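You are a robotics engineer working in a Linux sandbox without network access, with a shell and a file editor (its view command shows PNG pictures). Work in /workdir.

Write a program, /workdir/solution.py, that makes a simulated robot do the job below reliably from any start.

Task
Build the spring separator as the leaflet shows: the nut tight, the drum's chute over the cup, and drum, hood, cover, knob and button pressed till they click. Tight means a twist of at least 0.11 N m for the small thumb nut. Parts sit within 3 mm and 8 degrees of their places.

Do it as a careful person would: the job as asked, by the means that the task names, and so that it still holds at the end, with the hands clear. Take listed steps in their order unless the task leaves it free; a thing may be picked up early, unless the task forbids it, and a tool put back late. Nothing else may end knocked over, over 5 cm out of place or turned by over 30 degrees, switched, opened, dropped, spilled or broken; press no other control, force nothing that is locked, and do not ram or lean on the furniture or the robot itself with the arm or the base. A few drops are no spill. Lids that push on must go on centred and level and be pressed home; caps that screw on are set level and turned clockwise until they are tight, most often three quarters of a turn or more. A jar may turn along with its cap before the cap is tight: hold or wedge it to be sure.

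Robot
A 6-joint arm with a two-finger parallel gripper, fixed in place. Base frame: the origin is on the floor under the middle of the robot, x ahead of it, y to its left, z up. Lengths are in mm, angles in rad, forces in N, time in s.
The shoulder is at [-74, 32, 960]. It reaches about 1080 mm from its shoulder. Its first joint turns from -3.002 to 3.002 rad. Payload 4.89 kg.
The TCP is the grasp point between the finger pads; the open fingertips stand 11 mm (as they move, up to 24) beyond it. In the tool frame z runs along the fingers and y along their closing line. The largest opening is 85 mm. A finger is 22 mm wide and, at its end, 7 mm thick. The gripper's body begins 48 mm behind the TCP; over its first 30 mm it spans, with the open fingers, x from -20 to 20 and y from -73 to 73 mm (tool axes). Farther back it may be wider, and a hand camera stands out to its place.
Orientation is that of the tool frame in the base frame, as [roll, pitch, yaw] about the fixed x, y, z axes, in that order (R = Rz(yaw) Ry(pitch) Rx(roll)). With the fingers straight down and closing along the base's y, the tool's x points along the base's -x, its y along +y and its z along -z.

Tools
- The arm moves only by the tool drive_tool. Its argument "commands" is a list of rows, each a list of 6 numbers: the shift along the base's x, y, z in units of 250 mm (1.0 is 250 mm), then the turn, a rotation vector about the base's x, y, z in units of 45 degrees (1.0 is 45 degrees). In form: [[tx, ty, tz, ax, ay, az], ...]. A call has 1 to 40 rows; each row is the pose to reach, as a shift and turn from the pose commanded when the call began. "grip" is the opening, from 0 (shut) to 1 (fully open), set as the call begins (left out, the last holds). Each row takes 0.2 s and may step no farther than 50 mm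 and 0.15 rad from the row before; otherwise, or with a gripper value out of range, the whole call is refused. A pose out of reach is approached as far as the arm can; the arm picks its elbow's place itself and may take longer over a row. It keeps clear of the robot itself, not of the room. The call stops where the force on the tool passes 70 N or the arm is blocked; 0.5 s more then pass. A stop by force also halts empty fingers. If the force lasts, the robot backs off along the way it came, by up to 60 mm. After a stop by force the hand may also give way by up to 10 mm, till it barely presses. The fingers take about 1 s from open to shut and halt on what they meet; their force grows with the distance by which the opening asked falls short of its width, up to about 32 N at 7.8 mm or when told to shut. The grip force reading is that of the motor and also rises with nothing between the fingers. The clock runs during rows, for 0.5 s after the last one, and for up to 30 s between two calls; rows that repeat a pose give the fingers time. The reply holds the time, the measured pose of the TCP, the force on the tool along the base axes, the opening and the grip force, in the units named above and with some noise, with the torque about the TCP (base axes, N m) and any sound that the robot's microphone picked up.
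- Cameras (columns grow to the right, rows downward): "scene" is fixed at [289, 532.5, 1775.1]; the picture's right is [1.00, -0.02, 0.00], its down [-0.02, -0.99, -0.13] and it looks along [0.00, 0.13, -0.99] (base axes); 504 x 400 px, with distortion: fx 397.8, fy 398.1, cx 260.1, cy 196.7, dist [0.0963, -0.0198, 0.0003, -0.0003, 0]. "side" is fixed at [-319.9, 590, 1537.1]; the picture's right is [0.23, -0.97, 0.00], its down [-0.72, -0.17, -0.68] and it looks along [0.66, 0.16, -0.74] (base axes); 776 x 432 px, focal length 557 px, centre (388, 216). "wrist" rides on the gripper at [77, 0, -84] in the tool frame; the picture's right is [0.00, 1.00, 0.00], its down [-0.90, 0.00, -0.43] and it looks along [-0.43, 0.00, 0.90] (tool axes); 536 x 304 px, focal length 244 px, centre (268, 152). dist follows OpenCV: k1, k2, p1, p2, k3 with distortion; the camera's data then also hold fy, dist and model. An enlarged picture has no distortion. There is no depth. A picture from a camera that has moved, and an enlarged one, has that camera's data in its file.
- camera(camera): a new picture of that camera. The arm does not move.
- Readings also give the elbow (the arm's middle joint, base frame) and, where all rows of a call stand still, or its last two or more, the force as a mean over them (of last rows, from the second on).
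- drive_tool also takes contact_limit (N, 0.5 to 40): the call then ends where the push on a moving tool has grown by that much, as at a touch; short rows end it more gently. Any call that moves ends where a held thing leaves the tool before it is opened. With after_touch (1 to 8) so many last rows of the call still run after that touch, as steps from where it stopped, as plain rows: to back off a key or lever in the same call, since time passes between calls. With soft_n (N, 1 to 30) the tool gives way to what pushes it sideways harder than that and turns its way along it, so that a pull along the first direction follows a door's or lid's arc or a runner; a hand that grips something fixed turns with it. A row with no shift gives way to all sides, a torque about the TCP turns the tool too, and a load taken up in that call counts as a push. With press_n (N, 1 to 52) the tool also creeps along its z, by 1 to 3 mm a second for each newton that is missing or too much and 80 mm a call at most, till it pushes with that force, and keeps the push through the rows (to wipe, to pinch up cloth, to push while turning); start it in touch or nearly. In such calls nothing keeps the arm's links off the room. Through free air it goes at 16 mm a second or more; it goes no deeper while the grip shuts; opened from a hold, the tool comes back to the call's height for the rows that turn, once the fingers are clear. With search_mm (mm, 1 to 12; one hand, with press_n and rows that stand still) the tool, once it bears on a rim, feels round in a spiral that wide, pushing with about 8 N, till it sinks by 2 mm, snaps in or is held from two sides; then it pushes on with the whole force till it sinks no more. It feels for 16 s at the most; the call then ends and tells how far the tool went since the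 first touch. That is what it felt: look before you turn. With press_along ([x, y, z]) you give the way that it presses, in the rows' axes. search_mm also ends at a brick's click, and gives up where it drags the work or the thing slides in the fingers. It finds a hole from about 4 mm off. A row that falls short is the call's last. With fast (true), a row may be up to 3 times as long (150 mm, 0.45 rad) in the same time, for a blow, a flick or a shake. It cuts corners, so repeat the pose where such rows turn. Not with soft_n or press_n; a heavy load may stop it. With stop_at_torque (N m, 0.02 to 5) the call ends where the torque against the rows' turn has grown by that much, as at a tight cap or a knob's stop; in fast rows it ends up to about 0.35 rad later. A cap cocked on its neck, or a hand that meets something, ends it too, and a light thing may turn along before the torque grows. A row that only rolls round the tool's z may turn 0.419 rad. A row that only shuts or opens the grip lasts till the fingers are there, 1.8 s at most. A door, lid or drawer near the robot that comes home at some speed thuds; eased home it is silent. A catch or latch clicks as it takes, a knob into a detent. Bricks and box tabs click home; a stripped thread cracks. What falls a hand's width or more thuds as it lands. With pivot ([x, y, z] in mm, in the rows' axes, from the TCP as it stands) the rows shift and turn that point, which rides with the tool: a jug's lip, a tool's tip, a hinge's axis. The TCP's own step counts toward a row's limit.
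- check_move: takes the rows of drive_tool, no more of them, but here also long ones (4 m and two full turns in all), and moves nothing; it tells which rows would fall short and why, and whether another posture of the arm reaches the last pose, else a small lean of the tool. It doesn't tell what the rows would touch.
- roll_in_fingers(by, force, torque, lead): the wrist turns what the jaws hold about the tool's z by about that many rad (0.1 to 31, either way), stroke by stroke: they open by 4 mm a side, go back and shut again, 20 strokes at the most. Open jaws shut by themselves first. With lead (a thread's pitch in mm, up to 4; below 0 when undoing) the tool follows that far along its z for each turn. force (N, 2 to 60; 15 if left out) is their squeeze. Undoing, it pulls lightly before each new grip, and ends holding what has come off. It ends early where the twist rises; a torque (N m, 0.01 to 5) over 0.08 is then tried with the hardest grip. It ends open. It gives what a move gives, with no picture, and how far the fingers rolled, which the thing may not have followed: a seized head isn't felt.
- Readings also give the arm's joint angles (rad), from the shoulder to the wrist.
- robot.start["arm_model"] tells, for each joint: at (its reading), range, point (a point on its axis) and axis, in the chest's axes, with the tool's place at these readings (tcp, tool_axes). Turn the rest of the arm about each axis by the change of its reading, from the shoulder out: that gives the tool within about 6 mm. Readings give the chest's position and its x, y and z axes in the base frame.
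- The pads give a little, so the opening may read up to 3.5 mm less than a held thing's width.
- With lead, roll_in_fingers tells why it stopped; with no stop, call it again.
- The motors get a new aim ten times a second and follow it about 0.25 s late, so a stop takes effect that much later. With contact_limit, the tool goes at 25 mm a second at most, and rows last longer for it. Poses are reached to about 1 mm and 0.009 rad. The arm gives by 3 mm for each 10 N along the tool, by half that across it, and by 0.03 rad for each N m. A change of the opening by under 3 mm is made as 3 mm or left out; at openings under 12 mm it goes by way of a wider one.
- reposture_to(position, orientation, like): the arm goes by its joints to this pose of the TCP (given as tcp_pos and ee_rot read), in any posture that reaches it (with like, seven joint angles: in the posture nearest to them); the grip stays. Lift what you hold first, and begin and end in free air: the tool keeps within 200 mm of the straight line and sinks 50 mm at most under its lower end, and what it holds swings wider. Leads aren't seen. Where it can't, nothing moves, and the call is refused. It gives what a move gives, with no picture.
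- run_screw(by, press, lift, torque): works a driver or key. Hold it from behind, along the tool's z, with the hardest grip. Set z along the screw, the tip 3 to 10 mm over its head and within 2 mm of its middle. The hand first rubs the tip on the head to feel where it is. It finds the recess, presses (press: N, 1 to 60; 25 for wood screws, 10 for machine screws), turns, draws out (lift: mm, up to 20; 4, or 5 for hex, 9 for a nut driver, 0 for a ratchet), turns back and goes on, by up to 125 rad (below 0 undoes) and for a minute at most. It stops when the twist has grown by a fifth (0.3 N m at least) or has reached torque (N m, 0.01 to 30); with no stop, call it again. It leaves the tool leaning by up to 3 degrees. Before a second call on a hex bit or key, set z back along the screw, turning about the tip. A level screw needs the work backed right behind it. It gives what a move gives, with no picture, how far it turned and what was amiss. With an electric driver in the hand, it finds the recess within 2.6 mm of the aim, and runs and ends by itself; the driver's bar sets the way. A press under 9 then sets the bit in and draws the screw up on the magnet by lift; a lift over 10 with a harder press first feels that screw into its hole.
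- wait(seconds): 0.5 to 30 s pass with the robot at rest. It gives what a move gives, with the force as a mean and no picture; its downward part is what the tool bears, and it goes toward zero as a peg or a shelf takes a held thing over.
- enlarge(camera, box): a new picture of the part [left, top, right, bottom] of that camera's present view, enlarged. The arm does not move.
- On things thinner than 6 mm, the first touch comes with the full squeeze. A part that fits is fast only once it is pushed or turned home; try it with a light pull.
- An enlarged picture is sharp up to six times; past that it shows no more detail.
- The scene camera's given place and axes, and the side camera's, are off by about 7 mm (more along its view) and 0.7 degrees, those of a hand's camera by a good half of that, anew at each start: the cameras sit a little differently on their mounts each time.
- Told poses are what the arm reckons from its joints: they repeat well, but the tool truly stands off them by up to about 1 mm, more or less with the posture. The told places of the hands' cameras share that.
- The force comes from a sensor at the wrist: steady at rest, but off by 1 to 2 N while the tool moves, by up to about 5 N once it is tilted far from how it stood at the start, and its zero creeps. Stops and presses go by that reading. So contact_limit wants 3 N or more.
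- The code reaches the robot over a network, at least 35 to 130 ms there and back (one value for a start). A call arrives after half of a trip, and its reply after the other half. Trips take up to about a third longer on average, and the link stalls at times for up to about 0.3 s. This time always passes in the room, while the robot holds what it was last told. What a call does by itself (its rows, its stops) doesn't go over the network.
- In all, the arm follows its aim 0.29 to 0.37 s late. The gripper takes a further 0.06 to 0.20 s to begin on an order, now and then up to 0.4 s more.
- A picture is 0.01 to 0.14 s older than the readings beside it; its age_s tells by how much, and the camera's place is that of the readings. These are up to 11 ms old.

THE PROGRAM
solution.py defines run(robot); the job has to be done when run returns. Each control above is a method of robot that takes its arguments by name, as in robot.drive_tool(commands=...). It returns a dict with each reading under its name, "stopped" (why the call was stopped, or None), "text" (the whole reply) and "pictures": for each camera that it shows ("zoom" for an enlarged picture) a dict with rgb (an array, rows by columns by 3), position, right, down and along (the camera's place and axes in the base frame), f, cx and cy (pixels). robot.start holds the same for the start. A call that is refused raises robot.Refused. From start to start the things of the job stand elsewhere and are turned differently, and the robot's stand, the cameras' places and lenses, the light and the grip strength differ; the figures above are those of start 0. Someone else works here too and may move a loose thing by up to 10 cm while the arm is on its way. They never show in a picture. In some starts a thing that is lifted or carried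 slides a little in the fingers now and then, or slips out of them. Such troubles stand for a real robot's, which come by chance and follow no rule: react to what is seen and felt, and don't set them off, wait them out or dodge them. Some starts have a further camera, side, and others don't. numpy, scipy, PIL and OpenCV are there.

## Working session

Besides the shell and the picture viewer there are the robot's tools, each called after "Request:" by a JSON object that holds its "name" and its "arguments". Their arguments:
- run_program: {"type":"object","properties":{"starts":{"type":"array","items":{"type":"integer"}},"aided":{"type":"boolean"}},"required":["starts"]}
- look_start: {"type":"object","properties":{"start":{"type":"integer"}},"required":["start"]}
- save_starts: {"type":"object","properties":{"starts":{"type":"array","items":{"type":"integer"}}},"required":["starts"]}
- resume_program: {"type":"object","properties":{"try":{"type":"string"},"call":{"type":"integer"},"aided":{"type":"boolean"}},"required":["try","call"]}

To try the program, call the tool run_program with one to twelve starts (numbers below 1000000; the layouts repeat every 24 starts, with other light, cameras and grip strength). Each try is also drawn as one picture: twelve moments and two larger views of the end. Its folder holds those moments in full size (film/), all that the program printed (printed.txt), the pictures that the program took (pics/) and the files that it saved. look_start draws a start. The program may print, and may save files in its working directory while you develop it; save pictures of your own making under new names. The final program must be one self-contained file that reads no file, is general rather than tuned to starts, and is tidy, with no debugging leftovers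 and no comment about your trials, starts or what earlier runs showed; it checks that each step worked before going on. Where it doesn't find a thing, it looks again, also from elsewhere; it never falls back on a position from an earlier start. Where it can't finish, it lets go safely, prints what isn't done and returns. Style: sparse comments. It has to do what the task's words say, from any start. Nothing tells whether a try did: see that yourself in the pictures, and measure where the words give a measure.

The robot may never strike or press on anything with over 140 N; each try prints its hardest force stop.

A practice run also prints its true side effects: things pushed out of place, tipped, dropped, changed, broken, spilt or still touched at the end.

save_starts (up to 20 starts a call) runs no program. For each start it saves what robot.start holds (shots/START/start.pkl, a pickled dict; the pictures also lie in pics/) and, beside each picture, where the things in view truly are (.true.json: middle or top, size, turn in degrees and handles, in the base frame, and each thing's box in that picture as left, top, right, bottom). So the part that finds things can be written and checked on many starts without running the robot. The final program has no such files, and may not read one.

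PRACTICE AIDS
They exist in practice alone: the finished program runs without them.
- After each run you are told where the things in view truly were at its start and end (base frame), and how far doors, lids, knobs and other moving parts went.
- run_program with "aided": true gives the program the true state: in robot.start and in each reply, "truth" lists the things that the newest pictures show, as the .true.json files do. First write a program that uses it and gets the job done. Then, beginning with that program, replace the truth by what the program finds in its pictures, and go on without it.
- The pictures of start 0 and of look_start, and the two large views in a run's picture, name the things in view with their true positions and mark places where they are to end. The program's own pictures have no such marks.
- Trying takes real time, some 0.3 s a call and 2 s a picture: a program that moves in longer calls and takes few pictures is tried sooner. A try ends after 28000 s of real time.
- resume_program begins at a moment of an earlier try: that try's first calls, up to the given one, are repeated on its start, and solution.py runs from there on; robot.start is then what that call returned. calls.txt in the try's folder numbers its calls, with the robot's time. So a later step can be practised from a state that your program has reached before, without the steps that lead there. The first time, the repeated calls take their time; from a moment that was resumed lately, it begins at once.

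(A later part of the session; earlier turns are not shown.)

```bash
cd /workdir && cat src/h_job.py
```

```text
# ---------------------------------------------------------------- moving about and looking

class Worker:
    """Moves the hand about the table and keeps the room's picture up to date."""

    def __init__(self, robot):
        self.arm, self.room = Arm(robot), Room()
        self.plan = Planner(self.arm.kin, self.room)
        self.held = None
        self.aligned = False
        self.last_seen, self.misses, self.looks = {}, [], None

    def expect(self, stopped):
        """Raises where a move did not go as planned."""
        arm, held = self.arm, self.held
        if held and (arm.width < held.grasp.width - 6 or 'left the tool' in (stopped or '')):
            arm.act('wait', seconds=1.)
            if arm.width < 3:
                self.held = None
                self.last_seen[held.step.name] = (arm.tool @ held.T)[:3, 3]
            raise Trouble('the %s slipped in the fingers' % held.step.name)
        if stopped:
            raise Trouble(stopped)

    def rise(self, by, way=Z):
        goal = self.plan.within_reach(shifted(self.arm.aim, way * by / way[2]))
        if self.arm.go(goal, step=20, settle=0) and not self.held:
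            self.arm.go(goal, step=20, settle=0)

    def travel(self, goal, rise_first=False, **options):
        """Goes to a pose in free air, no higher than it must."""
        arm, held, plan = self.arm, self.held, self.plan
        hand, best = hand_balls(max(arm.width, 30)), None
        if held:
            points = apply(held.T, held.step.shape.points[::4])
            hand = np.vstack([hand, np.c_[points, np.zeros(len(points))]])
        for lift in (0, 25, 50, 80, 120, 170):
            height = (goal[2, 3] if rise_first else min(arm.aim[2, 3], goal[2, 3])) + lift
            first, last = [plan.within_reach(shifted(T, Z * (height - T[2, 3]))) if height > T[2, 3] + 1 else T
                           for T in (arm.aim, goal)]
            across = arm.swing(first, last)
            dense = [first] + [T for a, b in zip([first, *across], across) for T in arm.line(b, 20, a)]
            least, _, foreign = plan.gaps(dense, hand, held and held.step.name)
            gap = min(least.min(), foreign.min())
            if best is None or gap > best[0] + 2:
                best = gap, first, across, last
            if gap > 16:
                break
        _, first, across, last = best
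        poses = (arm.line(first) if first is not arm.aim else []) + across
        poses += arm.line(goal, start=last) if last is not goal else []
        self.expect(arm.follow(poses + [goal], **options))

    def stand_off(self, point, ahead, R=None):
        """Goes where the hand's camera has the point in clear view."""
        R = tool_axes(self.plan.outward(point) + PI) if R is None else R
        for lift in range(0, 120, 15):
            goal = self.plan.within_reach(pose(point - R @ [15, 0, ahead] + Z * lift, R))
            if self.plan.gaps([goal], hand_balls(85), None)[0] > 30:
                break
        self.travel(goal, **{} if self.held else {'grip': 1.})

    def look(self, points=None, margin=1.25):
        view = self.arm.look(points, margin=margin)
        if self.held:
            view.hand += self.held.step.shape.at(view.tool @ self.held.T)
        return view

    def tiles(self, camera, middle, steps, half):
        """Overlapping enlarged pictures of the table."""
        lens = self.arm.lens[camera]
        axes = self.arm.tool @ self.arm.mount if camera == 'wrist' else lens.T
        ways = unit(axes[:3, :2].T * [1, 1, 0]) * np.array(half)[:, None]
        return [self.arm.look([middle + np.add((i, j), corner) @ ways for corner in square(1, 1, 0)[:, :2]], camera, 1.)
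                for i in steps for j in steps]

    def park(self):
        """Takes the arm out of the scene camera's view of the work."""
        arm, room = self.arm, self.room
        eye, out = arm.lens['scene'].eye, self.plan.outward(room.base[:3, 3])

        def worth(T):
            balls = np.vstack([arm.kin.balls(T), placed_balls(T, hand_balls(85))])
            zoom = (eye[2] - room.table) / np.maximum(eye[2] - balls[:, 2], 50)
            seen = eye[:2] + (balls[:, :2] - eye[:2]) * zoom[:, None]
            clear = (np.linalg.norm(seen - room.base[:2, 3], axis=1) - balls[:, 3] * zoom).min()
            return min(clear, 430) - apart(T[:3, 3], arm.aim[:3, 3]) / 50
        ways = np.clip(out + np.array([-.87, -.65, .65, .87]), -1.85, 1.85)
        spots = [pose(np.r_[(arm.kin.origin + level(a) * 470)[:2], room.table + 300], tool_axes(a + PI)) for a in ways]
        try:
            self.travel(max(spots, key=worth))
        except Trouble as trouble:
            if 'fell short' not in str(trouble):
                raise

    # ------------------------------------------------------------ the base

    def scene_base(self):
        """The base's pose as the scene camera shows it, or None."""
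        arm, room = self.arm, self.room
        T = spot_base(arm.look(camera='scene'), [room.table] if room.table else range(620, 900, 40))
        if T is not None:
            view = arm.look(apply(T, BASE.points), 'scene', 1.5)
            T = spot_base(view, T[2, 3] + np.array([-20, 0, 20]), lift=15)
        return T if T is not None and support(view, BASE, T, room.on_base(T)) > .55 else None

    def calibrate(self):
        """Finds the base, the table's height and the hand camera's true mount, rolling the hand over the base."""
        arm, room = self.arm, self.room
        for swing in (0, .45, -.9, .45):
            if swing:
                about = pose(arm.kin.origin, turn(Z * swing)) @ pose(-arm.kin.origin)
                if room.base is None:
                    arm.follow(arm.swing(arm.aim, about @ arm.aim))
                else:
                    self.park()
            base = self.scene_base()
            if base is None:
                continue
            room.base, room.table, views = base, base[2, 3], []
            yaw = self.plan.outward(base[:3, 3]) + PI
            over = self.plan.within_reach(pose(base[:3, 3] + Z * 175, tool_axes(yaw)))[:3, 3]
            for roll in (0, 1.9, -1.9):
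                self.travel(pose(over, tool_axes(yaw + roll)), grip=1.)
                views.append(arm.look(apply(base, BASE.points), margin=1.3))
            tips = arm.look(apply(arm.tool, block((-11, 11), (-52, 52), (-10, 12))), margin=1.15)
            mount, base, quality = fit_mount(views, tips, base)
            if quality > .75:
                arm.mount, room.base, room.table = mount, base, base[2, 3]
                return
        raise Trouble('the base was not found')

    def check_base(self, near=None):
        """Fits the base from where the hand is; returns a view (close on near), or None if it is not there."""
        room = self.room
        view = self.look(apply(room.base, BASE.points), margin=1.1)

        def fit(T):
            T = refine([view], BASE, T, [3, 3, 1, 0, 0, .03], blockers=room.on_base(T), reaches=(6, 4, 3, 2))
            return support(view, BASE, T, room.on_base(T)), T
        quality, T = fit(room.base)
        if quality < .82:
            others = [fit(slide_search(view, BASE, S, [X, Y], 24, room.on_base(S))[0])
                      for S in spun(room.base, np.radians([0, -3, 3, -6, 6, -9, 9]))]
            quality, T = max([(quality + .03, T), *others], key=lambda found: found[0])
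            if quality < (.63 if strayed(T, room.base) < 2.5 else .8):
                return None
        room.base = T
        if near is None:
            return view
        close = self.look(apply(T, near))
        room.base = refine([view, close], BASE, T, [1, 1, 1, 0, 0, .005], blockers=room.on_base(T), reaches=(4, 3, 2))
        return close

    def find_base(self):
        """Looks for the base from higher up, then with the scene camera."""
        room, R = self.room, self.arm.aim[:3, :3]
        for attempt in range(3):
            if attempt:
                self.park()
                self.move_base(self.scene_base())
            self.stand_off(room.base[:3, 3] + Z * DECK - R[:, 0] * 30, 220, R)
            self.move_base(spot_base(self.look(), [room.table]))
            if self.check_base():
                return
        raise Trouble('the base was not found')

    def move_base(self, T):
        if T is not None:
            self.room.base = shifted(T, Z * (self.room.table - T[2, 3]))

    # ------------------------------------------------------------ the parts

    def believable(self, kind, fits):
        """The sightings but for those that close looks have twice shown to be wrong."""
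        return [(fit, T) for fit, T in fits if sum(
            kind == other and apart(apply(T, SHAPES[kind].middle), point) < 15 for other, point in self.misses) < 2]

    def survey(self, fallen=None):
        """Finds the loose parts and the free room on the table with the scene camera."""
        arm, room = self.arm, self.room
        self.park()
        seen = self.scene_base()
        if seen is not None and not self.aligned and strayed(seen, room.base) < 40:
            arm.lens['scene'].T = room.base @ inverse(seen) @ arm.lens['scene'].T
            self.aligned = True
        elif seen is not None and strayed(seen, room.base) > 8:
            self.move_base(seen)
        views = self.tiles('scene', room.base[:3, 3], (-1.5, 0, 1.5), (180, 160))
        chart = Chart(room.base[:3, 3], 450, 2.5)
        room.loose = {name: T for name, T in room.loose.items() if is_seen_at(views, kind_of(name), T)}
        names, unseen = [step.name for step in STEPS if step.name not in {**room.built, **room.loose}], arm.bulk()
        hidden = room.bodies() + unseen
        found = {kind: self.believable(kind, sightings(views, kind, chart, room.table, hidden, kind == fallen))
                 for kind in {kind_of(name) for name in names}}
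        for name, T in share_out({name: found[kind_of(name)] for name in names}, room.base[:3, 3]).items():
            room.loose[name] = resting(shape_of(name), T[:3, :3], apply(T, shape_of(name).middle), room.table)
        room.chart = chart
        room.clutter, room.leaflet = map_table(views, chart, room.table, room.bodies(), unseen)

    def look_around(self, step, point, least):
        """Yields the likely poses of the part around a point: on the table, on the deck or against other things."""
        room, shape, point = self.room, step.shape, np.r_[point[:2], self.room.table]
        self.stand_off(point, 240)
        views, chart = self.tiles('wrist', point, (-.7, .7), (135, 90)), Chart(point, 230, 2.5)
        fits = []
        for rise in (0, *(DECK + np.array([0, 14, 34, 54, 72, 92]))):
            floor = room.table + rise
            hidden = [body for other, T in room.things() for body in other.at(T)
                      if body[:, 2].max() > floor + 5 or other is shape]
            if rise <= DECK:
                fits += [(fit, T) for fit, T in sightings(views, step.kind, chart, floor, hidden, fallen=True)
                         if room.is_over_base(apply(T, shape.middle)) == (rise > 0)]
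            fits += [(.4 + worth / 3, resting(shape, np.eye(3), xy, floor))
                     for view in views for worth, xy in blobs(view, step.kind, chart, floor, hidden, 2)
                     if 0 < room.distance(np.r_[xy, floor + 10]) < shape.span / 2 + 5]
        fits = [(fit - apart(T[:3, 3], point) / 600, T) for fit, T in self.believable(step.kind, fits)]
        for _ in range(2):
            fit, best = max(fits, key=lambda found: found[0], default=(0, None))
            if fit > least:
                yield best
                fits = [(fit, T) for fit, T in fits if apart(*(apply(P, shape.middle) for P in (T, best))) > 25]

    def look_at_home(self, step):
        """The part's pose if it is in or over its home, else None."""
        room, shape = self.room, step.shape
        top = (room.base @ step.home)[:3, 3] + Z * (step.entry - step.seat + shape.height)
        self.stand_off(top, 70, tool_axes(self.plan.outward(top) + PI + (0, 1.2, -1.2)[len(self.misses) % 3]))
        rises = np.arange(0, step.entry - step.seat + 2, 3)
        view = self.check_base([apply(shifted(step.home, Z * z), shape.points) for z in rises])
        if view is None:
            self.find_base()
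            return None
        home = room.base @ step.home
        hidden = room.hiding(view, step.name, home)
        ways = np.radians({'rotor': np.arange(0, 90, 10), 'drum': np.arange(-30, 31, 10)}.get(step.kind, [0]))
        fits = [refine([view], shape, shifted(T, Z * z), [.4, .4, 2, 0, 0, .1 * bool(step.turns)], blockers=hidden)
                for T in spun(home, ways) for z in rises]
        fit, T = best_fit(view, step.kind, fits, hidden)
        return T if fit > .5 else None

    def guesses(self, step):
        """Yields poses (or None) for a part that is lost: from nearby, the scene camera, then all round the base."""
        room, near = self.room, self.last_seen.get(step.name)
        if near is not None:
            if apart(near, (room.base @ step.home)[:3, 3]) < 70:
                yield self.look_at_home(step)
            yield from self.look_around(step, near, .45)
        self.survey(fallen=step.kind)
        yield room.loose.get(step.name)
        yield self.look_at_home(step)
        around = pose(room.base[:3, 3], turn(Z * self.plan.outward(room.base[:3, 3])))
        for ahead, aside in ((0, 0), (-130, 0), (-110, 250), (50, 250), (130, 0), (50, -250), (-110, -250)):
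            yield from self.look_around(step, apply(around, (ahead, aside, 0)), .25)

    def search(self, step):
        """Goes on looking for a part until there is a guess that is worth a close look."""
        room, self.looks = self.room, self.looks or self.guesses(step)
        T = next((T for T in self.looks if T is not None), None)
        if T is None:
            self.looks = None
            raise Trouble('the %s was not found' % step.name)
        if step.is_home(inverse(room.base) @ T, step.rest + 2.5):
            room.built[step.name] = inverse(room.base) @ T
        else:
            room.loose[step.name] = T

    def examine(self, step, T):
        """Looks from three sides at a part that may lean on something; returns the clearest view and the pose."""
        shape, middle, views = step.shape, apply(T, step.shape.middle), []
        for roll in (1.9, 0, -1.9):
            self.stand_off(middle, 110, tool_axes(self.plan.outward(middle) + PI + roll))
            views.append(self.look(middle + circle(shape.span / 2 + 18, 0), margin=1.))
            views[-1].hand += self.room.hiding(views[-1], step.name, T)
        views.sort(key=lambda view: -np.mean(painted(view, step.kind) & ~view.mask(view.hand)) / view.scale(middle) ** 2)
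        found = tumbled(views, step.kind, middle, apply(T, shape.points)[:, 2].min())
        return views[0], max(weigh(views, step.kind, T), weigh(views, step.kind, found), key=lambda fit: fit[0])[2]

    def inspect(self, step, T, first, fallen=False):
< truncated lines 282-296 >
....name, T):
            self.lose(step, middle)
        room.loose[step.name] = T
        return T

    def lose(self, step, point):
        self.room.loose.pop(step.name, None)
        self.room.built.pop(step.name, None)
        self.last_seen[step.name] = point
        self.misses.append((step.kind, point))
        raise Trouble('the %s is not where it should be' % step.name)


# ---------------------------------------------------------------- the job

class Builder(Worker):
    def __init__(self, robot):
        super().__init__(robot)
        self.troubles = self.presses = 0
        self.tight = False
        self.trying = []
        self.slid = np.zeros(3)

    def approach(self, step, due):
        """Takes a close look at the part from where its next move begins; returns that move."""
        T = self.room.loose[step.name]
        _, (_, grasp, start, _) = self.plan.next_move(step, T, due)
        self.trying = [start @ grasp.T] if grasp else []
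        top = np.r_[apply(T, step.shape.middle)[:2], apply(T, step.shape.points)[:, 2].max()]
        self.stand_off(top, 75 + step.shape.span * .3, self.trying[0][:3, :3] if grasp else None)
        return self.plan.next_move(step, self.inspect(step, T, True, fallen=self.troubles > 0), due)

    def close_on(self, goal, width):
        """Goes down around something of this width and grips it."""
        arm, above, opening = self.arm, self.arm.aim, self.arm.width
        self.trying = [goal]
        if arm.go(goal, step=8, contact_limit=7) and arm.tool[2, 3] > goal[2, 3] + 2:
            arm.go(above)
            raise Trouble('the fingers met something')
        arm.grip(0)
        if not -4.5 < arm.width - width < 2.5:
            arm.grip(opening)
            arm.go(above)
            raise Trouble('the fingers missed')

    def pick(self, step, grasp, T):
        arm, goal = self.arm, T @ grasp.T
        way = -goal[:3, 2] if grasp.axial else T[:3, 2]
        height = apply(T, step.shape.points)[:, 2].max() - apply(goal, Z * reach_out(grasp.width))[2]
        above = shifted(goal, way * (height + 14) / way[2])
        self.travel(self.plan.within_reach(shifted(above, Z * 15)), grip=grasp.opening / 85)
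        self.expect(arm.go(above, settle=2))
        T = self.inspect(step, T, False)
        self.close_on(T @ grasp.T, grasp.width)
        self.held = Hold(step, grasp, inverse(arm.tool) @ T, self.room.loose.pop(step.name))
        self.held.T[1, 3], self.looks = inverse(grasp.T)[1, 3], None
        self.expect(arm.go(shifted(arm.aim, Z * 20), step=20, settle=0))

    def check_hold(self):
        """Measures how the part sits in the fingers; whether it could."""
        held = self.held
        view = self.arm.look(apply(self.arm.tool @ held.T, held.step.shape.points), margin=1.4)
        quality, T = fit_held(view, held, 0)
        if quality < .85:
            slid = fit_held(view, held, 11)
            quality, T = slid if slid[0] > max(quality + .12, .65) else (quality, T)
        if quality > .6:
            held.T = inverse(view.tool) @ T
        return quality > .6

    def let_go(self):
        arm, held = self.arm, self.held
        top = apply(arm.tool @ held.T, held.step.shape.points)[:, 2].max()
        depth = top - apply(arm.tool, Z * reach_out(held.grasp.width))[2]
        self.held = None
        arm.grip(held.grasp.opening if held.grasp.axial else held.grasp.release)
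        self.rise(depth + 19, -arm.aim[:3, 2] if held.grasp.axial else Z)

    def set_down(self, goal):
        """Puts the held part on the table."""
        arm, held = self.arm, self.held
        self.travel(self.plan.within_reach(shifted(goal @ inverse(held.T), Z * 45)))
        if self.check_hold():
            self.expect(arm.go(shifted(goal @ inverse(held.T), Z * 36), settle=0))
            arm.go(shifted(goal @ inverse(held.T), Z * 6), step=6, contact_limit=8)
        arm.go(shifted(goal @ inverse(held.T), -Z * 6), step=2, contact_limit=3.5)
        self.expect(None)
        self.room.loose[held.step.name] = goal
        self.plan.moved.add(held.step.name)
        self.let_go()

    def put_back(self):
        """Sets the held part down where it was taken from, or else on a free spot."""
        held = self.held
        goals = [(held.origin, 20. * self.room.is_over_base(held.origin[:3, 3]) - 3),
                 *self.plan.places(held.step, held.origin[:3, :3])]
        cost = self.plan.costs([G @ inverse(held.T) for G, _ in goals], held.grasp.release, held.step.name)
        self.set_down(goals[np.argmin(cost + [extra for _, extra in goals])][0])

    def line_up(self, step, local):
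        """Carries the part over its home (local: in the base's frame); returns its goal."""
        room, reach = self.room, 30 if step.mate else 22
        near = [circle(reach, DECK + z, *step.at) for z in (step.seat, step.entry)]
        tallest = max(body[:, 2].max() for body in BASE.bodies + room.on_base(pose()))
        lift = max(tallest + 12 - local[2, 3] - step.hover[2], 0)
        for _ in range(6):
            lift, base = lift * (lift > 10), room.base
            tool = base @ pose(step.hover + Z * lift) @ local @ inverse(self.held.T)
            self.travel(self.plan.within_reach(shifted(tool, -tool[:3, 0] * 12)), rise_first=True)
            if not lift and not self.check_hold():
                raise Trouble('the %s is not held as it should be' % step.name)
            view = self.check_base(None if lift else near)
            if view is None:
                self.find_base()
            elif lift:
                lift = 0
            elif strayed(base, room.base) < 6:
                break
        else:
            raise Trouble('the base does not stay put')
        goal = room.base @ local
        if step.mate:
            mate, shape = room.base @ room.built[step.mate], shape_of(step.mate)
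            others = [s for s in room.on_base(room.base, step.mate) if s[:, 2].max() > mate[2, 3] + shape.height]
            seen = refine([view], shape, mate, [.7, .7, .3, 0, 0, 0], blockers=others, reaches=(5, 3, 2))
            if support(view, shape, seen, others) > .5:
                goal[:3, 3] = seen[:3, 3] + Z * (goal[2, 3] - mate[2, 3])
        return goal

    def offset(self, goal):
        """How far the held part is beside its goal, and above it."""
        point = (self.arm.tool @ self.held.T)[:3, 3]
        return apart(point, goal[:3, 3]), point[2] - goal[2, 3]

    def lower(self, step, goal):
        """Lowers the part into its home, feeling for it where it catches; whether it got there."""
        arm, room, now = self.arm, self.room, self.arm.tool @ self.held.T
        if not step.turns:
            goal = pose(goal[:3, 3], turn_between(now[:3, 2], goal[:3, 2]) @ now[:3, :3])
        tool, local, depth = goal @ inverse(self.held.T), inverse(room.base) @ goal, step.entry - step.seat
        if arm.kin.joints(shifted(tool, Z * (depth + 14)))[1] < 1:
            raise Trouble('the home of the %s is out of reach with this grasp' % step.name)
        for settling, above in enumerate((14, 8, 4)):
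            self.expect(arm.go(shifted(tool, Z * (depth + above)), settle=settling))
        arm.sounds, last = '', np.inf
        for _ in range(4):
            arm.go(shifted(tool, -Z * 2), step=3, contact_limit=5)
            self.expect(None)
            if not self.check_base():
                return False
            beside, above = self.offset(room.base @ local)
            if above < step.rest + 2.3 or above > last - 1.5 or beside > 3:
                break
            last = above
            arm.press(8, rows=2, search_mm=2.5)
            arm.press(2, rows=2)
            tool = pose(np.r_[arm.tool[:2, 3], tool[2, 3]], tool[:3, :3])
        return beside < 3 and -2.5 < above < step.rest + 2.3

    def fit(self, step, goal):
        """Puts the held part into its home."""
        arm, room = self.arm, self.room
        local, self.trying = inverse(room.base) @ goal, [goal @ self.held.grasp.T]
        for _ in range(3):
            goal = self.line_up(step, local)
            if self.lower(step, goal):
                break
            self.rise(step.entry - step.seat + 10 - self.offset(goal)[1])
        else:
            raise Trouble('the %s does not go in' % step.name)
        room.built[step.name] = local
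        if step.pusher is not None:
            arm.press(16, rows=6)
            arm.press(2, rows=2)
        if step.kind == 'nut':
            self.tighten()
        self.let_go()

    def tighten(self):
        for _ in range(5):
            self.arm.roll(by=31., force=15., torque=.16, lead=1.)
            self.tight = 'rose to the torque' in self.arm.reading['text']
            if self.tight:
                break

    def tighten_in_place(self, step):
        grasp = upright_grasps(step)[0]
        T = self.plan.best_pick(step, self.room.base @ self.room.built[step.name], grasp)[1]
        self.travel(shifted(T @ grasp.T, Z * 30), grip=grasp.opening / 85)
        self.close_on(T @ grasp.T, grasp.width)
        self.tighten()
        self.rise(30)

    def clicked(self):
        return 'snap' in self.arm.sounds or 'click' in self.arm.sounds

    def press_home(self, step):
        """Presses on the part's top with the fingertips until it clicks."""
        arm = self.arm
        tool = self.plan.press_pose(step, self.room.base @ self.room.built[step.name], arm.aim[:3, :3])
        if np.linalg.norm(spin_between(arm.aim, tool)) > .02:
            self.travel(shifted(tool, Z * 25))
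        arm.grip(step.pusher)
        self.expect(arm.go(shifted(tool, Z * (step.rest + 5)), step=10, settle=2))
        if arm.go(shifted(tool, -Z * 3), step=3, contact_limit=5):
            for force in (25, 35, 48):
                if not self.clicked():
                    arm.press(force, rows=6)
            arm.press(2, rows=2)
            self.presses += 1
        self.rise(25)

    def finish(self, step):
        """Makes the placed part fast if it is not yet, and looks at it; whether all is well."""
        room = self.room
        if step.kind == 'nut' and not self.tight:
            self.tighten_in_place(step)
        if step.pusher is not None and not self.clicked():
            self.press_home(step)
        view = self.check_base(apply(room.built[step.name], step.shape.points))
        if view is None:
            self.find_base()
            self.lose(step, (room.base @ step.home)[:3, 3])
        T = room.base @ room.built[step.name]
        hidden = room.hiding(view, step.name, T)
        T = refine([view], step.shape, T, [1, 1, 1, .01, .01, .03 * bool(step.turns)], blockers=hidden)
        room.built[step.name] = local = inverse(room.base) @ T
        if support(view, step.shape, T, hidden) < .5 or not step.is_home(local, step.rest + 2.8):
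            self.lose(step, T[:3, 3])
        if step.kind == 'nut':
            return self.tight and step.is_home(local, 2.8)
        return step.pusher is None or self.clicked() or (self.presses > 1 and step.is_home(local, 1.5))

    def slide_base(self, shift):
        """Slides the base over the table by its empty battery holder."""
        arm, room, width = self.arm, self.room, 33.7
        ways = [pose((*HOLDER, DECK + 2.5 + reach_out(width)), tool_axes(yaw, tilt))
                for tilt in (0, .2, -.2) for yaw in (PI / 2, -PI / 2)]
        local = ways[np.argmin(self.plan.costs([room.base @ T for T in ways], 50) + [0, 0, 2, 2, 2, 2])]
        self.travel(self.plan.within_reach(shifted(room.base @ local, Z * 60)), grip=50 / 85)
        base = room.base
        if not self.check_base():
            self.find_base()
        if strayed(base, room.base) > 6:
            raise Trouble('the base has been moved')
        self.expect(arm.go(shifted(room.base @ local, Z * 20), settle=2))
        self.close_on(room.base @ local, width)
        start = arm.tool[:3, 3]
        arm.go(shifted(arm.aim, shift), step=4, settle=2, contact_limit=25)
        moved = (arm.tool[:3, 3] - start) * [1, 1, 0]
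        room.base, self.slid = shifted(room.base, moved), self.slid + moved
        arm.grip(50)
        self.rise(60)
        if not self.check_base():
            self.find_base()

    def carry(self, step, due=True):
        """Takes the part home or to a better place, or else moves a neighbour out of its way."""
        to_home, (_, grasp, start, goal) = self.approach(step, due)
        if grasp:
            self.pick(step, grasp, start)
            if to_home:
                self.fit(step, goal)
            else:
                self.set_down(goal)
        elif due and (neighbour := self.plan.in_the_way(step)):
            self.carry(neighbour, due=False)
        else:
            raise Trouble('there is no way to take the %s' % step.name)

    def advance(self, step):
        """Does the next thing that the step needs; whether the step is done."""
        room, slid = self.room, np.linalg.norm(self.slid)
        if self.held:
            self.put_back()
        elif step.kind == 'nut' and not self.tight and (shift := self.plan.base_shift(step)) is not None:
            self.slide_base(shift)
        elif step.name == 'rear battery' and slid > 36:
            self.slide_base(self.slid * (30 / slid - 1))
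        elif step.name in room.built:
            return self.finish(step)
        elif step.name not in room.loose:
            self.search(step)
        else:
            self.carry(step)
        return False

    def complete(self, step):
        self.troubles, self.presses, self.arm.sounds, self.plan.failed, self.looks = 0, 0, '', [], None
        for _ in range(70):
            try:
                if self.advance(step):
                    return
            except (Trouble, ValueError, cv2.error):
                self.troubles += 1
                self.plan.failed += self.trying
                self.trying = []
                self.back_off()
                if self.troubles > 20:
                    raise
        raise Trouble('the %s could not be made fast' % step.name)

    def back_off(self):
        room_above = self.room.table + 240 - self.arm.aim[2, 3]
        if room_above > 5:
            self.rise(min(room_above, 70))

    def retire(self):
        """Leaves the hand empty and clear of the work."""
        for _ in range(3):
            try:
                if self.held:
                    self.put_back()
            except Trouble:
                self.back_off()
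        if self.held:
            self.arm.go(shifted(self.arm.aim, -Z * 250), step=8, contact_limit=4)
            self.let_go()
        if self.room.table:
            self.rise(50)


def run(robot):
    builder, left = Builder(robot), list(STEPS)
    try:
        builder.calibrate()
        builder.survey()
        while left:
            builder.complete(left[0])
            left.pop(0)
    except Exception as trouble:
        print('Stopped: %s. Not done: %s.' % (trouble, ', '.join(step.name for step in left)))
    builder.retire()
```

```bash
cd /workdir && sed -n 276,302p src/h_job.py; cat dev/hook.py dev/inject.py dev/drops.py dev/t_plan.py
```

```text
            views[-1].hand += self.room.hiding(views[-1], step.name, T)
        views.sort(key=lambda view: -np.mean(painted(view, step.kind) & ~view.mask(view.hand)) / view.scale(middle) ** 2)
        found = tumbled(views, step.kind, middle, apply(T, shape.points)[:, 2].min())
        return views[0], max(weigh(views, step.kind, T), weigh(views, step.kind, found), key=lambda fit: fit[0])[2]

    def inspect(self, step, T, first, fallen=False):
        """A close look at a loose part; returns its pose."""
        room, shape, span = self.room, step.shape, 16 if first else 3
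        points, middle, guess = apply(T, shape.points), apply(T, shape.middle), T
        view = self.look([points + way * span for way in (X, -X, Y, -Y)], margin=1.)
        hidden = room.hiding(view, step.name, T)
        fits = [settle(view, step.kind, T, hidden, 4)]
        if first:
            floor = points[:, 2].min() if room.is_over_base(middle) else room.table
            any_stance = fallen or step.kind == 'cover' or not is_upright(T)
            fits.append(identify(view, step.kind, middle, floor, hidden, any_stance, span)[1])
        fit, T = best_fit(view, step.kind, fits, hidden)
        if fallen and support(view, shape, T, hidden) < .88 and room.distance(middle, step.name) < shape.span / 2 + 10:
            view, T = self.examine(step, T if fit > .3 else guess)
            fit, hidden = best_fit(view, step.kind, [T], ())[0], ()
        if fit < .15 or support(view, shape, T, hidden) < max(.55, 1 - fit) or room.is_twin(step.name, T):
            self.lose(step, middle)
        room.loose[step.name] = T
        return T

    def lose(self, step, point):
        self.room.loose.pop(step.name, None)


# ---- development hooks
import pickle, time, traceback
np.set_printoptions(precision=2, suppress=True, linewidth=200)
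LOG=[]; NCALL=[0]
import builtins,sys
_lf=[]
def note(*a,**k):
    if not _lf: _lf.append(open('log.txt','w'))
    builtins.print(*a,file=_lf[0],flush=True)
def tell(*a): note(*a);builtins.print(*a)
print=tell
STD=('time','tcp_pos','ee_rot','contact_force','moment','gripper_width','grip_force','joint angles','elbow','chest position','chest axes',"joints allow a turn about the tool's z of",'mean force')
class Spy:
    def __init__(s,robot): s._r=robot;s.start=robot.start;s.Refused=robot.Refused;s.truth=robot.start.get('truth')
    def __getattr__(s,k):
        f=getattr(s._r,k)
        def g(**kw):
            NCALL[0]+=1
            r=f(**kw)
            if r.get('truth'): s.truth=r['truth']
            if 'tcp_pos' in r:
                ex=[l[:230] for l in r['text'].split('\n') if l.split(':')[0] not in STD and not l.startswith('stops so far')]
                o={a:(round(b,2) if isinstance(b,float) else b) for a,b in kw.items() if a!='commands'}
                note('  #%d %s t=%.0f'%(NCALL[0],k[:5],r['time']),len(kw.get('commands',[])),o,r['tcp_pos'],'F',r['contact_force'],'M',r['moment'],'w',r['gripper_width'],r['grip_force'],*ex)
            return r
        return g
_look=Arm.look
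def look(self,*a,**k):
    v=_look(self,*a,**k);v.n=NCALL[0]
    v.rec=dict(n=v.n,rgb=v.rgb,f=v.f,c=v.centre,T=v.T.copy(),told=v.told,tool=getattr(v,'tool',None),w=getattr(v,'width',None),fits=[],truth=self.robot.truth,who=[f.name for f in traceback.extract_stack() if f.name not in ('look','g','tiles','<listcomp>')][-4:])
    r=getattr(getattr(self,'owner',None),'room',None)
    if r is not None: v.rec['room']=dict(base=r.base,table=r.table,built=dict(r.built),loose=dict(r.loose))
    LOG.append(v.rec);return v
Arm.look=look
def shname(sh): return next((k for k,s in SHAPES.items() if s is sh),'?')
def desc(T): return '%s yaw %.1f tilt %.1f'%(T[:3,3],np.degrees(heading(T[:3,0])),np.degrees(angle(T[:3,2],Z)))
_support=support
def support(view,shape,T,blockers=(),within=1.6):
    s=_support(view,shape,T,blockers,within)
    if hasattr(view,'rec'):
        view.rec['fits'].append((shname(shape),T,list(blockers),s));view.rec['T']=view.T.copy()
        note('  @%d %s %s support %.2f'%(view.n,view.rec['who'][-1],shname(shape),s),desc(T))
    return s
_best_fit=best_fit
def best_fit(view,kind,poses,hidden):
    r=_best_fit(view,kind,poses,hidden)
    if hasattr(view,'rec') and view.rec['who'][-1] not in ('survey','look_around') and sys._getframe(1).f_code.co_name not in ('weigh','<listcomp>','find_chute'):
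        note('  @%d %s %s fit %.2f'%(view.n,view.rec['who'][-1],kind,r[0]),desc(r[1]))
        view.rec['fits'].append((kind,r[1],list(hidden),r[0]))
    return r
def traced(cls,name,fmt):
    f=getattr(cls,name)
    def g(self,*a,**k):
        t=time.process_time();r=f(self,*a,**k);note(name,fmt(self,a,r),'cpu %.1f'%(time.process_time()-t));return r
    setattr(cls,name,g)
def lean(T): return round(float(np.degrees(angle(T[:3,2],-Z))))
traced(Planner,'next_move',lambda s,a,r:(a[0].name,r[0],round(float(r[1][0]),1))+(() if r[1][1] is None else (r[1][1].width,'lean',lean(r[1][2]@r[1][1].T),lean(r[1][3]@r[1][1].T),'q6',s.kin.joints(np.array([r[1][2]@r[1][1].T,r[1][3]@r[1][1].T]))[0][:,5],r[1][3][:2,3])))
_ch=Builder.check_hold
def check_hold(self,*a,**k):
    h=self.held.T;r=_ch(self,*a,**k);g=self.held.T
    note('hold',self.held.step.name,r,'shift',g[:3,3]-h[:3,3],'turn',np.degrees(Rotation.from_matrix(g[:3,:3]@h[:3,:3].T).as_rotvec()));return r
Builder.check_hold=check_hold
traced(Builder,'lower',lambda s,a,r:(a[0].name,bool(r),np.round(s.offset(a[1]),2)))
traced(Builder,'finish',lambda s,a,r:(a[0].name,bool(r),s.room.built[a[0].name][:3,3]-a[0].home[:3,3],s.arm.sounds))
traced(Worker,'survey',lambda s,a,r:''.join('\n   %s %s'%(k,desc(T)) for k,T in s.room.loose.items()))
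traced(Worker,'calibrate',lambda s,a,r:(s.arm.mount[:3,3],desc(s.room.base)))
traced(Worker,'find_base',lambda s,a,r:r)
traced(Worker,'search',lambda s,a,r:(a[0].name,desc(s.room.loose[a[0].name]) if a[0].name in s.room.loose else 'home'))
traced(Worker,'examine',lambda s,a,r:(a[0].name,r[0].n,desc(r[1]),apply(r[1],a[0].shape.middle)))
for _n in ('slide_base','put_back'): traced(Builder,_n,lambda s,a,r:a)
_adv=Builder.advance
def advance(self,step):
    try: return _adv(self,step)
    except Trouble as e: note('TROUBLE',NCALL[0],step.name,str(e)[:100]);raise
Builder.advance=advance
_winit=Worker.__init__
def winit(self,robot): _winit(self,robot);self.arm.owner=self
Worker.__init__=winit
_run=run
def run(robot):
    t0=time.time()
    try: _run(Spy(robot))
    except Exception: tell(traceback.format_exc()[-700:])
    tell('real %.0f s, %d calls'%(time.time()-t0,NCALL[0]))
    pickle.dump(LOG,open('LOG.pkl','wb'))


# ---- fault injection
RNG=[None];PLAN={}
_binit=Builder.__init__
def binit(self,robot):
    _binit(self,robot)
    RNG[0]=r=np.random.default_rng(int(robot.start['pictures']['scene']['rgb'].astype(int).sum())%100000)
    PLAN.update(drop={s.name for s in STEPS if r.random()<.6},base=STEPS[r.integers(13)].name if r.random()<.4 else None,
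                loose=r.random()<.25,way=STEPS[r.integers(8)].name if r.random()<.3 else None,quit=False)
    note('PLAN',PLAN);self.arm.owner=self
Builder.__init__=binit
_follow=Arm.follow
def follow(self,poses,**o):
    b=self.owner;h=b.held
    if h and h.step.name in PLAN['drop'] and len(poses)>5 and not o:
        over=[i+1 for i,T in enumerate(poses) if np.all(abs((inverse(b.room.base)@T@h.T)[:2,3])<[125,75])]
        if not over or not b.to_home: return _follow(self,poses,**o)
        PLAN['drop'].discard(h.step.name);k=int(RNG[0].choice(over))
        s=_follow(self,poses[:k])
        if s: return s
        self.grip(h.grasp.width+8);self.act('wait',seconds=.5);self.grip(0)
        note('DROP',NCALL[0],h.step.name,'%d/%d'%(k,len(poses)),np.round((inverse(b.room.base)@self.tool@h.T)[:3,3]))
        return 'the held thing left the tool'
    return _follow(self,poses,**o)
Arm.follow=follow
_line_up=Builder.line_up
def line_up(self,step,local):
    if PLAN['base']==step.name:
        PLAN['base']=None;B=self.room.base;a=RNG[0].random()*6.28
        self.room.base=pose(B[:3,3]+level(a)*RNG[0].uniform(30,80),turn(Z*RNG[0].uniform(-.3,.3))@B[:3,:3]);tell('BASE',NCALL[0],step.name)
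    return _line_up(self,step,local)
Builder.line_up=line_up
_tighten=Builder.tighten
def tighten(self):
    if PLAN['loose']: PLAN['loose']=False;tell('LOOSE',NCALL[0]);return
    _tighten(self)
Builder.tighten=tighten
_approach=Builder.approach
def approach(self,step,due):
    r=_approach(self,step,due);self.to_home=r[0]
    if due and PLAN['way']==step.name:
        PLAN['way']=None;tell('WAY',NCALL[0],step.name);return False,(np.inf,None,None,None)
    return r
Builder.approach=approach
import sys,glob,re
for f in sorted(glob.glob('/workdir/runs/%s_*/log.txt'%sys.argv[1])):
    out=[];cur=None
    for l in open(f):
        w=l.split()
        if l.startswith('DROP'): out.append('\n  %s@%s:'%(w[2] if w[3][0].isdigit() else w[3],w[1]))
        elif l.startswith(('BASE','LOOSE','WAY')): out.append(w[0])
        elif l.startswith('search'): m=re.search(r'tilt ([\d.]+)',l);out.append('s%d'%float(m[1]) if m else 'sH')
        elif l.startswith('examine'): out.append('X%d#%s'%(float(re.search(r'tilt ([\d.]+)',l)[1]),re.search(r"', (\d+),",l)[1]))
        elif l.startswith('survey'): out.append('SURV')
        elif l.startswith('TROUBLE') and 'slipped' not in l: out.append('T%s(%s)'%(w[1],next((k for k in ('where','found','way','missed','met','go in','held','moved','short','reach') if k in l),l[12:60].strip())))
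        elif l.startswith('hold'): out.append('h' if 'True' in l else 'h!')
        elif l.startswith('finish') and 'True' in l: out.append('|')
        elif l.startswith(('Stopped','Traceback')): out.append(l[:40].strip())
    t=re.sub(r'(h \| )+h \|','h |',' '.join(out))
    print(f.split('/')[-2][4:],t if 'v' in sys.argv else t.replace('\n ',''))
exec(open('/workdir/dev/sets.py').read().split("\nif __name")[0])
import sys,time
def load(i):
    s=pickle.load(open(f'shots/{i}/start.pkl','rb'))
    tr=json.load(open(f'shots/{i}/pics/000_scene.true.json'));tr=tr if isinstance(tr,list) else tr.get('things') or list(tr.values())[0]
    return s,tr
if __name__=='__main__':
  for i in range(24):
    s,tr=load(i);base,parts=true_poses(tr);kin=Kinematics(s)
    o=kin.origin
    print(i,'base r %.0f'%apart(base[:3,3],o),' '.join('%s%s:%.0f'%(k,'' if is_upright(T) else '(L%.0f)'%np.degrees(wrap(heading(T[:3,2])-heading(T[:3,3]-o))),apart(apply(T,SHAPES[k].middle),o)) for k,T in parts if not is_upright(T) or apart(T[:3,3],o)>880), [t['name'] for t in tr if t['name'] not in NAMES and t['name']!='separator base'], len(parts))
```

```bash
cd /workdir && cat src/e_find.py
```

```text
# ---------------------------------------------------------------- finding things

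# Ranges of hue, saturation and lightness.
ANY = (-999, 999)
YELLOW, GREEN = ((-100, -62), (.42, 9), ANY), ((-170, -115), (.25, 9), ANY)
PAINTS = {
    'base': [((138, 180), (.14, .55), (-.7, .7))],
    'disc': [(ANY, (0, .13), (.2, 9))],
    'rotor': [YELLOW],
    'nut': [YELLOW, ((-125, -62), (.1, 9), (.4, 9))],
    'battery': [(ANY, (0, .2), ANY), GREEN],
    'button': [((-24, 16), (.45, 9), ANY)],
    'knob': [(ANY, (0, .26), (-9, -.1)), (ANY, (0, .15), (-9, .3))],
    'cover': [(ANY, (0, .16), (-.6, .6))],
    'cup': [((78, 150), (.22, 9), ANY)],
    'drum': [(ANY, (0, .25), (-.4, .5))],
    'ring': [((-62, -25), (.5, 9), ANY), ((-62, -25), (.42, 9), (.1, 9))],
    'hood': [GREEN],
    'hopper': [(ANY, (0, .13), (-.25, 9))],
}
GLARING = ('disc', 'nut', 'battery', 'hopper')
UPSIDE_DOWN, ON_SIDE = turn(X * PI), turn(Y * PI / 2)


def painted(view, kind):
    if kind not in view.paints:
        view.paints[kind] = np.any([np.all([(c >= low) & (c <= high) for c, (low, high) in zip(view.colours, paint)], 0)
                                    for paint in PAINTS[kind]], 0)
        if kind in GLARING:
            clipped = view.rgb > 243
            view.paints[kind] |= clipped[..., 0] & (clipped[..., 1] | (view.tint[..., 2] > .52))
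    return view.paints[kind]


def stances(kind, fallen):
    """The ways in which a part may rest, each with the headings (degrees) worth telling apart."""
    all_round = np.arange(0, 360, 12)
    own = {'rotor': np.arange(0, 90, 10), 'cover': all_round[:15], 'drum': all_round}.get(kind, [0])
    found = [(np.eye(3), own)]
    if kind == 'drum':
        found += [(turn(Y * .39) @ turn(X * side * PI / 2), all_round) for side in (1, -1)]
    elif kind == 'cover':
        found += [(ON_SIDE, all_round), (ON_SIDE @ turn(Z * PI / 2), all_round)]
    elif fallen and kind in ('nut', 'battery', 'button', 'knob', 'cup', 'hopper'):
        found += [(turn(Y * 1.1) if kind == 'hopper' else ON_SIDE, all_round)]
    return found + [(UPSIDE_DOWN, own)] * fallen


def resting(shape, R, xy, floor):
    """The pose with these axes in which the shape's middle is over xy and it touches the floor."""
    return pose(np.r_[xy[:2] - (R @ shape.middle)[:2], floor - (shape.points @ R[2]).min()], R)


def seen_from_above(view, chart, z, mask, hidden):
    """A mask of the view laid out on the chart at height z, and where it is known."""
    uv = view.project(chart.points(z))
    known = view.holds(uv) & (sample(np.float32(~view.mask([*hidden, *view.hand])), uv) > .5)
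    return sample(np.float32(mask), uv) * known, np.float32(known)


def disc_kernel(radius):
    n = int(np.ceil(radius))
    return np.float32(np.hypot(*np.mgrid[-n:n + 1, -n:n + 1]) <= radius)


def stands_out(paint, known, cell, hole, radius):
    """For each cell, how much more paint a ring about it holds than the band around that ring."""
    n = int((radius * 1.3 + 10) / cell)
    far = np.hypot(*np.mgrid[-n:n + 1, -n:n + 1]) * cell
    ring, band = [np.float32(mask / mask.sum())
                  for mask in ((far >= hole) & (far <= radius), (far > radius) & (far <= radius * 1.3 + 10))]
    return cv2.filter2D(paint, -1, ring - band) * (cv2.filter2D(known, -1, ring) > .8)


def blobs(view, kind, chart, floor, hidden, count):
    """The clearest patches of the part's paint and size, as (worth, place)."""
    shape = SHAPES[kind]
    radius = 36. if kind in ('cover', 'drum') else shape.points[:, 0].max() + 1
    paint, known = seen_from_above(view, chart, floor + min(shape.height * .7, 35), painted(view, kind), hidden)
    worth = stands_out(paint, known, chart.cell, 0, radius)
    if kind == 'drum':
        worth = np.maximum(worth, .7 * stands_out(paint, known, chart.cell, 25, 31))
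    places = []
    while len(places) < count and worth.max() > (.3 if kind in ('cover', 'drum') else .2):
        places.append((worth.max(), chart.xy.reshape(-1, 2)[worth.argmax()]))
        worth[np.linalg.norm(chart.xy - places[-1][1], axis=2) < radius * 1.3 + 6] = 0
    return places


def paint_share(view, kind, T, hidden):
    """How well the outline is filled with the part's paint, and how little else lies around it."""
    bodies = SHAPES[kind].at(T)
    top = apply(T, SHAPES[kind].points)[:, 2].max()
    clear = ~view.mask([solid for solid in [*hidden, *view.hand] if solid[:, 2].max() > top])
    rim = max(int(2 * view.scale(T[:3, 3])), 1)
    inside, around = view.mask(bodies) & clear, view.mask(bodies, 3 * rim) & ~view.mask(bodies, rim) & clear
    if kind == 'drum':
        inside &= ~np.all([view.mask([apply(T, circle(26, z))]) for z in (0, 72)], 0)
    paint = painted(view, kind)
    filled = paint[inside].sum() / (inside.sum() + 1) / {'ring': .35, 'drum': .55}.get(kind, .7)
    return min(filled, 1) * (1 - paint[around].sum() / (around.sum() + 1))


def best_fit(view, kind, poses, hidden):
    """The pose that the picture speaks for most, and before it how well the part is seen there."""
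    fits = []
    for T in poses:
        shown = np.clip((borne_out(view, SHAPES[kind], T, hidden) - .5) / 1.5, 0, 1)
        bias = -.08 * (T[2, 2] < (-.9 if kind in ('cover', 'drum') else .9))
        if kind == 'drum':
            chute = view.tint[view.mask([apply(T, CHUTE)]), 2]
            bias += .3 * (np.sum(chute < -.35) / (len(chute) + 1) - .7)
        fits.append(((shown - .5 + bias).sum(), shown.mean(), T))
    _, share, T = max(fits, key=lambda fit: fit[0])
    return share * paint_share(view, kind, T, hidden), T


def settle(view, kind, T, hidden, span=4):
    """Fits a resting part whose pose is known to within span mm and a few degrees."""
    shape = SHAPES[kind]
    middle = apply(T, shape.middle)
    turning = kind in ('rotor', 'cover', 'drum') or not is_on_end(T)
    tries = [pose(middle, turn(Z * a)) @ pose(-middle) @ T for a in np.radians([0, -3, 3, -6, 6] if turning else [0])]
    T = max((slide_search(view, shape, S, [X, Y], span, hidden) for S in tries), key=lambda found: found[1])[0]
    reaches = np.maximum(np.array([1.5, 1, .6, .5]) * view.scale(middle), 2).round()
    return refine([view], shape, T, [2, 2, 1, 0, 0, .1 * turning], blockers=hidden, reaches=reaches)


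def identify(view, kind, xy, floor, hidden, fallen, span):
    """Fits the part near xy in each of its stances; returns how well the best one fits, and its pose."""
    shape, fits = SHAPES[kind], []
    step = max(1.5 / view.scale(np.r_[xy[:2], floor]), span / 9)
    for R, headings in stances(kind, fallen):
        found = [slide_search(view, shape, resting(shape, turn(Z * a) @ R, xy, floor), [X, Y], span, hidden, step)
                 for a in np.radians(headings)]
        fits += [settle(view, kind, T, hidden) for T, _ in sorted(found, key=lambda pair: -pair[1])[:4]]
    fit, T = best_fit(view, kind, fits, hidden)
    return find_chute(view, T, hidden) if kind == 'drum' and fallen and not is_on_end(T) else (fit, T)


def find_chute(view, T, hidden):
    """The best fit of the drum among all that share its tube."""
    rolled = [T @ end @ S for end in (pose(), pose(Z * 72, UPSIDE_DOWN)) for S in spun(pose(), ALL_WAYS)]
    return best_fit(view, 'drum', [S for S in rolled if S[2, 0] > -.4 or abs(S[2, 2]) > .3], hidden)


def jolts(view, kind, T):
    """Poses that look much like this one."""
    shape = SHAPES[kind]
    middle = apply(T, shape.middle)
    ray = unit(middle - view.eye)
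    across = unit(np.cross(ray, T[:3, 2]))
    turns = [axis * a for axis in (across, np.cross(ray, across)) for a in (-.2, .2)]
    turns += [across * PI, across * (PI - 2 * angle(ray, T[:3, 2])), -across * 2 * angle(ray, T[:3, 2])]
    turns += [T[:3, 2] * a for a in (-.5, .5) if kind == 'rotor']
    turns += [axis * a * PI / 2 for axis in T[:3, :3].T for a in (-1, 1) if kind == 'cover']
    return ([pose(middle, turn(v)) @ pose(-middle) @ T for v in turns]
            + [shifted(T, ray * by) for by in (-14, -6, 6, 14)])


def weigh(views, kind, T):
    """How much the views speak for a pose, how well the part is seen there, and the pose."""
    fit = np.mean([best_fit(view, kind, [T], ())[0] for view in views])
    edges = sum(len(outline(view, SHAPES[kind], T)[0]) for view in views)
    return fit * edges ** .3 * (1 + .04 * T[2, 2]), fit, T


def tumbled(views, kind, xy, floor):
    """The pose of a part near xy that may lean on other things in any way."""
    shape, view, found = SHAPES[kind], views[0], []
    reaches = np.maximum(np.array([3, 2, 1.5, 1, .6, .5]) * view.scale(np.r_[xy[:2], floor]), 2).round()

    def polish(T):
        T = slide_search(view, shape, T, view.T[:3, :2].T, 6, step=1.2)[0]
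        T = slide_search(views[1], shape, T, [unit(apply(T, shape.middle) - view.eye)], 24, step=1.5)[0]
        return weigh(views, kind, refine(views, shape, T, [5, 5, 10, .2, .2, .2], reaches=reaches))
    spins = np.radians({'rotor': (0, 30, 60), 'cover': range(0, 180, 30)}.get(kind, [0]))
    for k in range(120):
        R = turn(Z * 2.4 * k) @ turn(Y * np.arccos(1 - (k + .5) / 60)) @ turn(-Z * 2.4 * k)
        found += [slide_search(view, shape, resting(shape, R @ turn(Z * a), xy, floor), [X, Y], 16, step=2.7)
                  for a in spins]
    fits = [polish(T) for T, _ in sorted(found, key=lambda pair: -pair[1])[:16]]
    for _ in range(4):
        best = max(fits, key=lambda fit: fit[0])
        fits = [best] + [polish(T) for T in jolts(view, kind, best[2])]
        if max(fit[0] for fit in fits) < best[0] * 1.01:
            break
    T = max(fits, key=lambda fit: fit[0])[2]
    return find_chute(view, T, ())[1] if kind == 'drum' else T


def best_view(views, point):
    return min(views, key=lambda view: abs(view.project(point) / view.size - .5).max())


def is_seen_at(views, kind, T):
    view = best_view(views, T[:3, 3])
    return best_fit(view, kind, [settle(view, kind, T, ())], ())[0] > .4


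def sightings(views, kind, chart, floor, hidden=(), fallen=False):
    """All (fit, pose) for one kind of part, the best first."""
    found, tried = [], []
    for xy in [xy for view in views for _, xy in blobs(view, kind, chart, floor, hidden, 6)]:
        if all(np.linalg.norm(xy - other) > 10 for other in tried):
            tried.append(xy)
            view = best_view(views, np.r_[xy, floor + 20])
            found.append(identify(view, kind, xy, floor, hidden, fallen, 16 if fallen or kind == 'drum' else 10))
    return sorted(found, key=lambda fit: -fit[0])


def base_patch(view, floor):
    """How well a patch of the base's paint and size is seen, and its pose up to a half turn."""
    ahead = view.T[:3, 2]
    chart = Chart(view.eye + ahead * (floor - view.eye[2]) / ahead[2], .8 * (view.eye[2] - floor) + 150, 6)
    paint, known = seen_from_above(view, chart, floor + DECK, painted(view, 'base'), ())
    cells, found = np.stack(np.mgrid[-27:28, -27:28][::-1], -1) * chart.cell, []
    for a in np.radians(np.arange(0, 180, 5)):
        outside = (abs(cells @ turn(Z * a)[:2, :2]) - [110, 60]).max(-1)
        inner = np.float32(np.clip(.5 - outside / chart.cell, 0, 1))
        worth = cv2.filter2D(paint - .3 * known, -1, inner) - cv2.filter2D(paint, -1, (outside < 24) * (1 - inner))
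        where = chart.xy.reshape(-1, 2)[worth.argmax()]
        found.append((worth.max() / inner.sum(), pose(np.r_[where, floor], turn(Z * a))))
    return max(found, key=lambda fit: fit[0])


def spot_base(view, floors, lift=0):
    """The base's pose anywhere in the view, or None."""
    worth, T = max((base_patch(view, floor) for floor in floors), key=lambda fit: fit[0])
    if worth < .2:
        return None
    fits = [locate_base(view, S, 12, lift=lift) for S in spun(T, [0, PI])]
    return max(fits, key=lambda S: np.minimum(borne_out(view, BASE, S, within=1), 4).mean())


def share_out(found, middle):
    """Gives each name its own place among its sightings, so that they fit best together."""
    places, offers = [], {}
    fits = [(fit, row, name, T) for row, name in enumerate(found) for fit, T in found[name]]
    for fit, row, name, T in sorted(fits, key=lambda entry: -entry[0]):
        point = apply(T, shape_of(name).middle)
        column = next((i for i, other in enumerate(places) if apart(point, other) < 22), len(places))
        places += [point] * (column == len(places))
        worth = fit - max(apart(point, middle) - 250, 0) / 400
        if worth > offers.get((row, column), [.25])[0]:
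            offers[row, column] = worth, name, T
    table = np.zeros((len(found), len(places)))
    for cell, (worth, _, _) in offers.items():
        table[cell] = worth
    return dict(offers[cell][1:] for cell in zip(*linear_sum_assignment(table, maximize=True)) if cell in offers)


def bare(view):
    """Where the table's wood, or the tape on it, is seen."""
    u, v, light = np.moveaxis(view.tint - WOOD, -1, 0)
    wood = (abs(u) < .11) & (abs(v) < .13) & (light > -.7) & (light < .4)
    return wood | ((u > -.26) & (u < 0) & (abs(v) < .14) & (light > .1))


def map_table(views, chart, floor, known, unseen):
    """Distances (mm) to the nearest foreign thing, and to the foot of the nearest leaflet (below 0 behind it)."""
    def distance(mask):
        return cv2.distanceTransform(np.uint8(~mask), cv2.DIST_L2, 5).clip(0, 999) * chart.cell

    def morph(mask, how, radius):
        return cv2.morphologyEx(np.uint8(mask), how, np.uint8(disc_kernel(radius / chart.cell))) > 0
    free, seen = np.sum([seen_from_above(view, chart, floor, bare(view) | view.mask(known, 4), unseen)
                         for view in views], 0)
    taken = morph(free <= .5 * seen, cv2.MORPH_OPEN, 3.6)
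    top = np.zeros(taken.shape, np.uint8)
    inner = np.argwhere(distance(taken) > 20)[:, ::-1]
    if len(inner):
        cv2.fillConvexPoly(top, cv2.convexHull(np.int32(inner)), 1)
    big = morph(morph(taken & (seen > 0), cv2.MORPH_CLOSE, 8), cv2.MORPH_OPEN, 16)
    count, labels = cv2.connectedComponents(np.uint8(big))
    area, on_top = (np.bincount(labels.ravel(), share.ravel(), count) * chart.cell ** 2 for share in (big, big * top))
    tall = ((area > 8000) & (on_top > 1000))[labels]
    return distance(taken), distance(tall) - distance(~tall)
```

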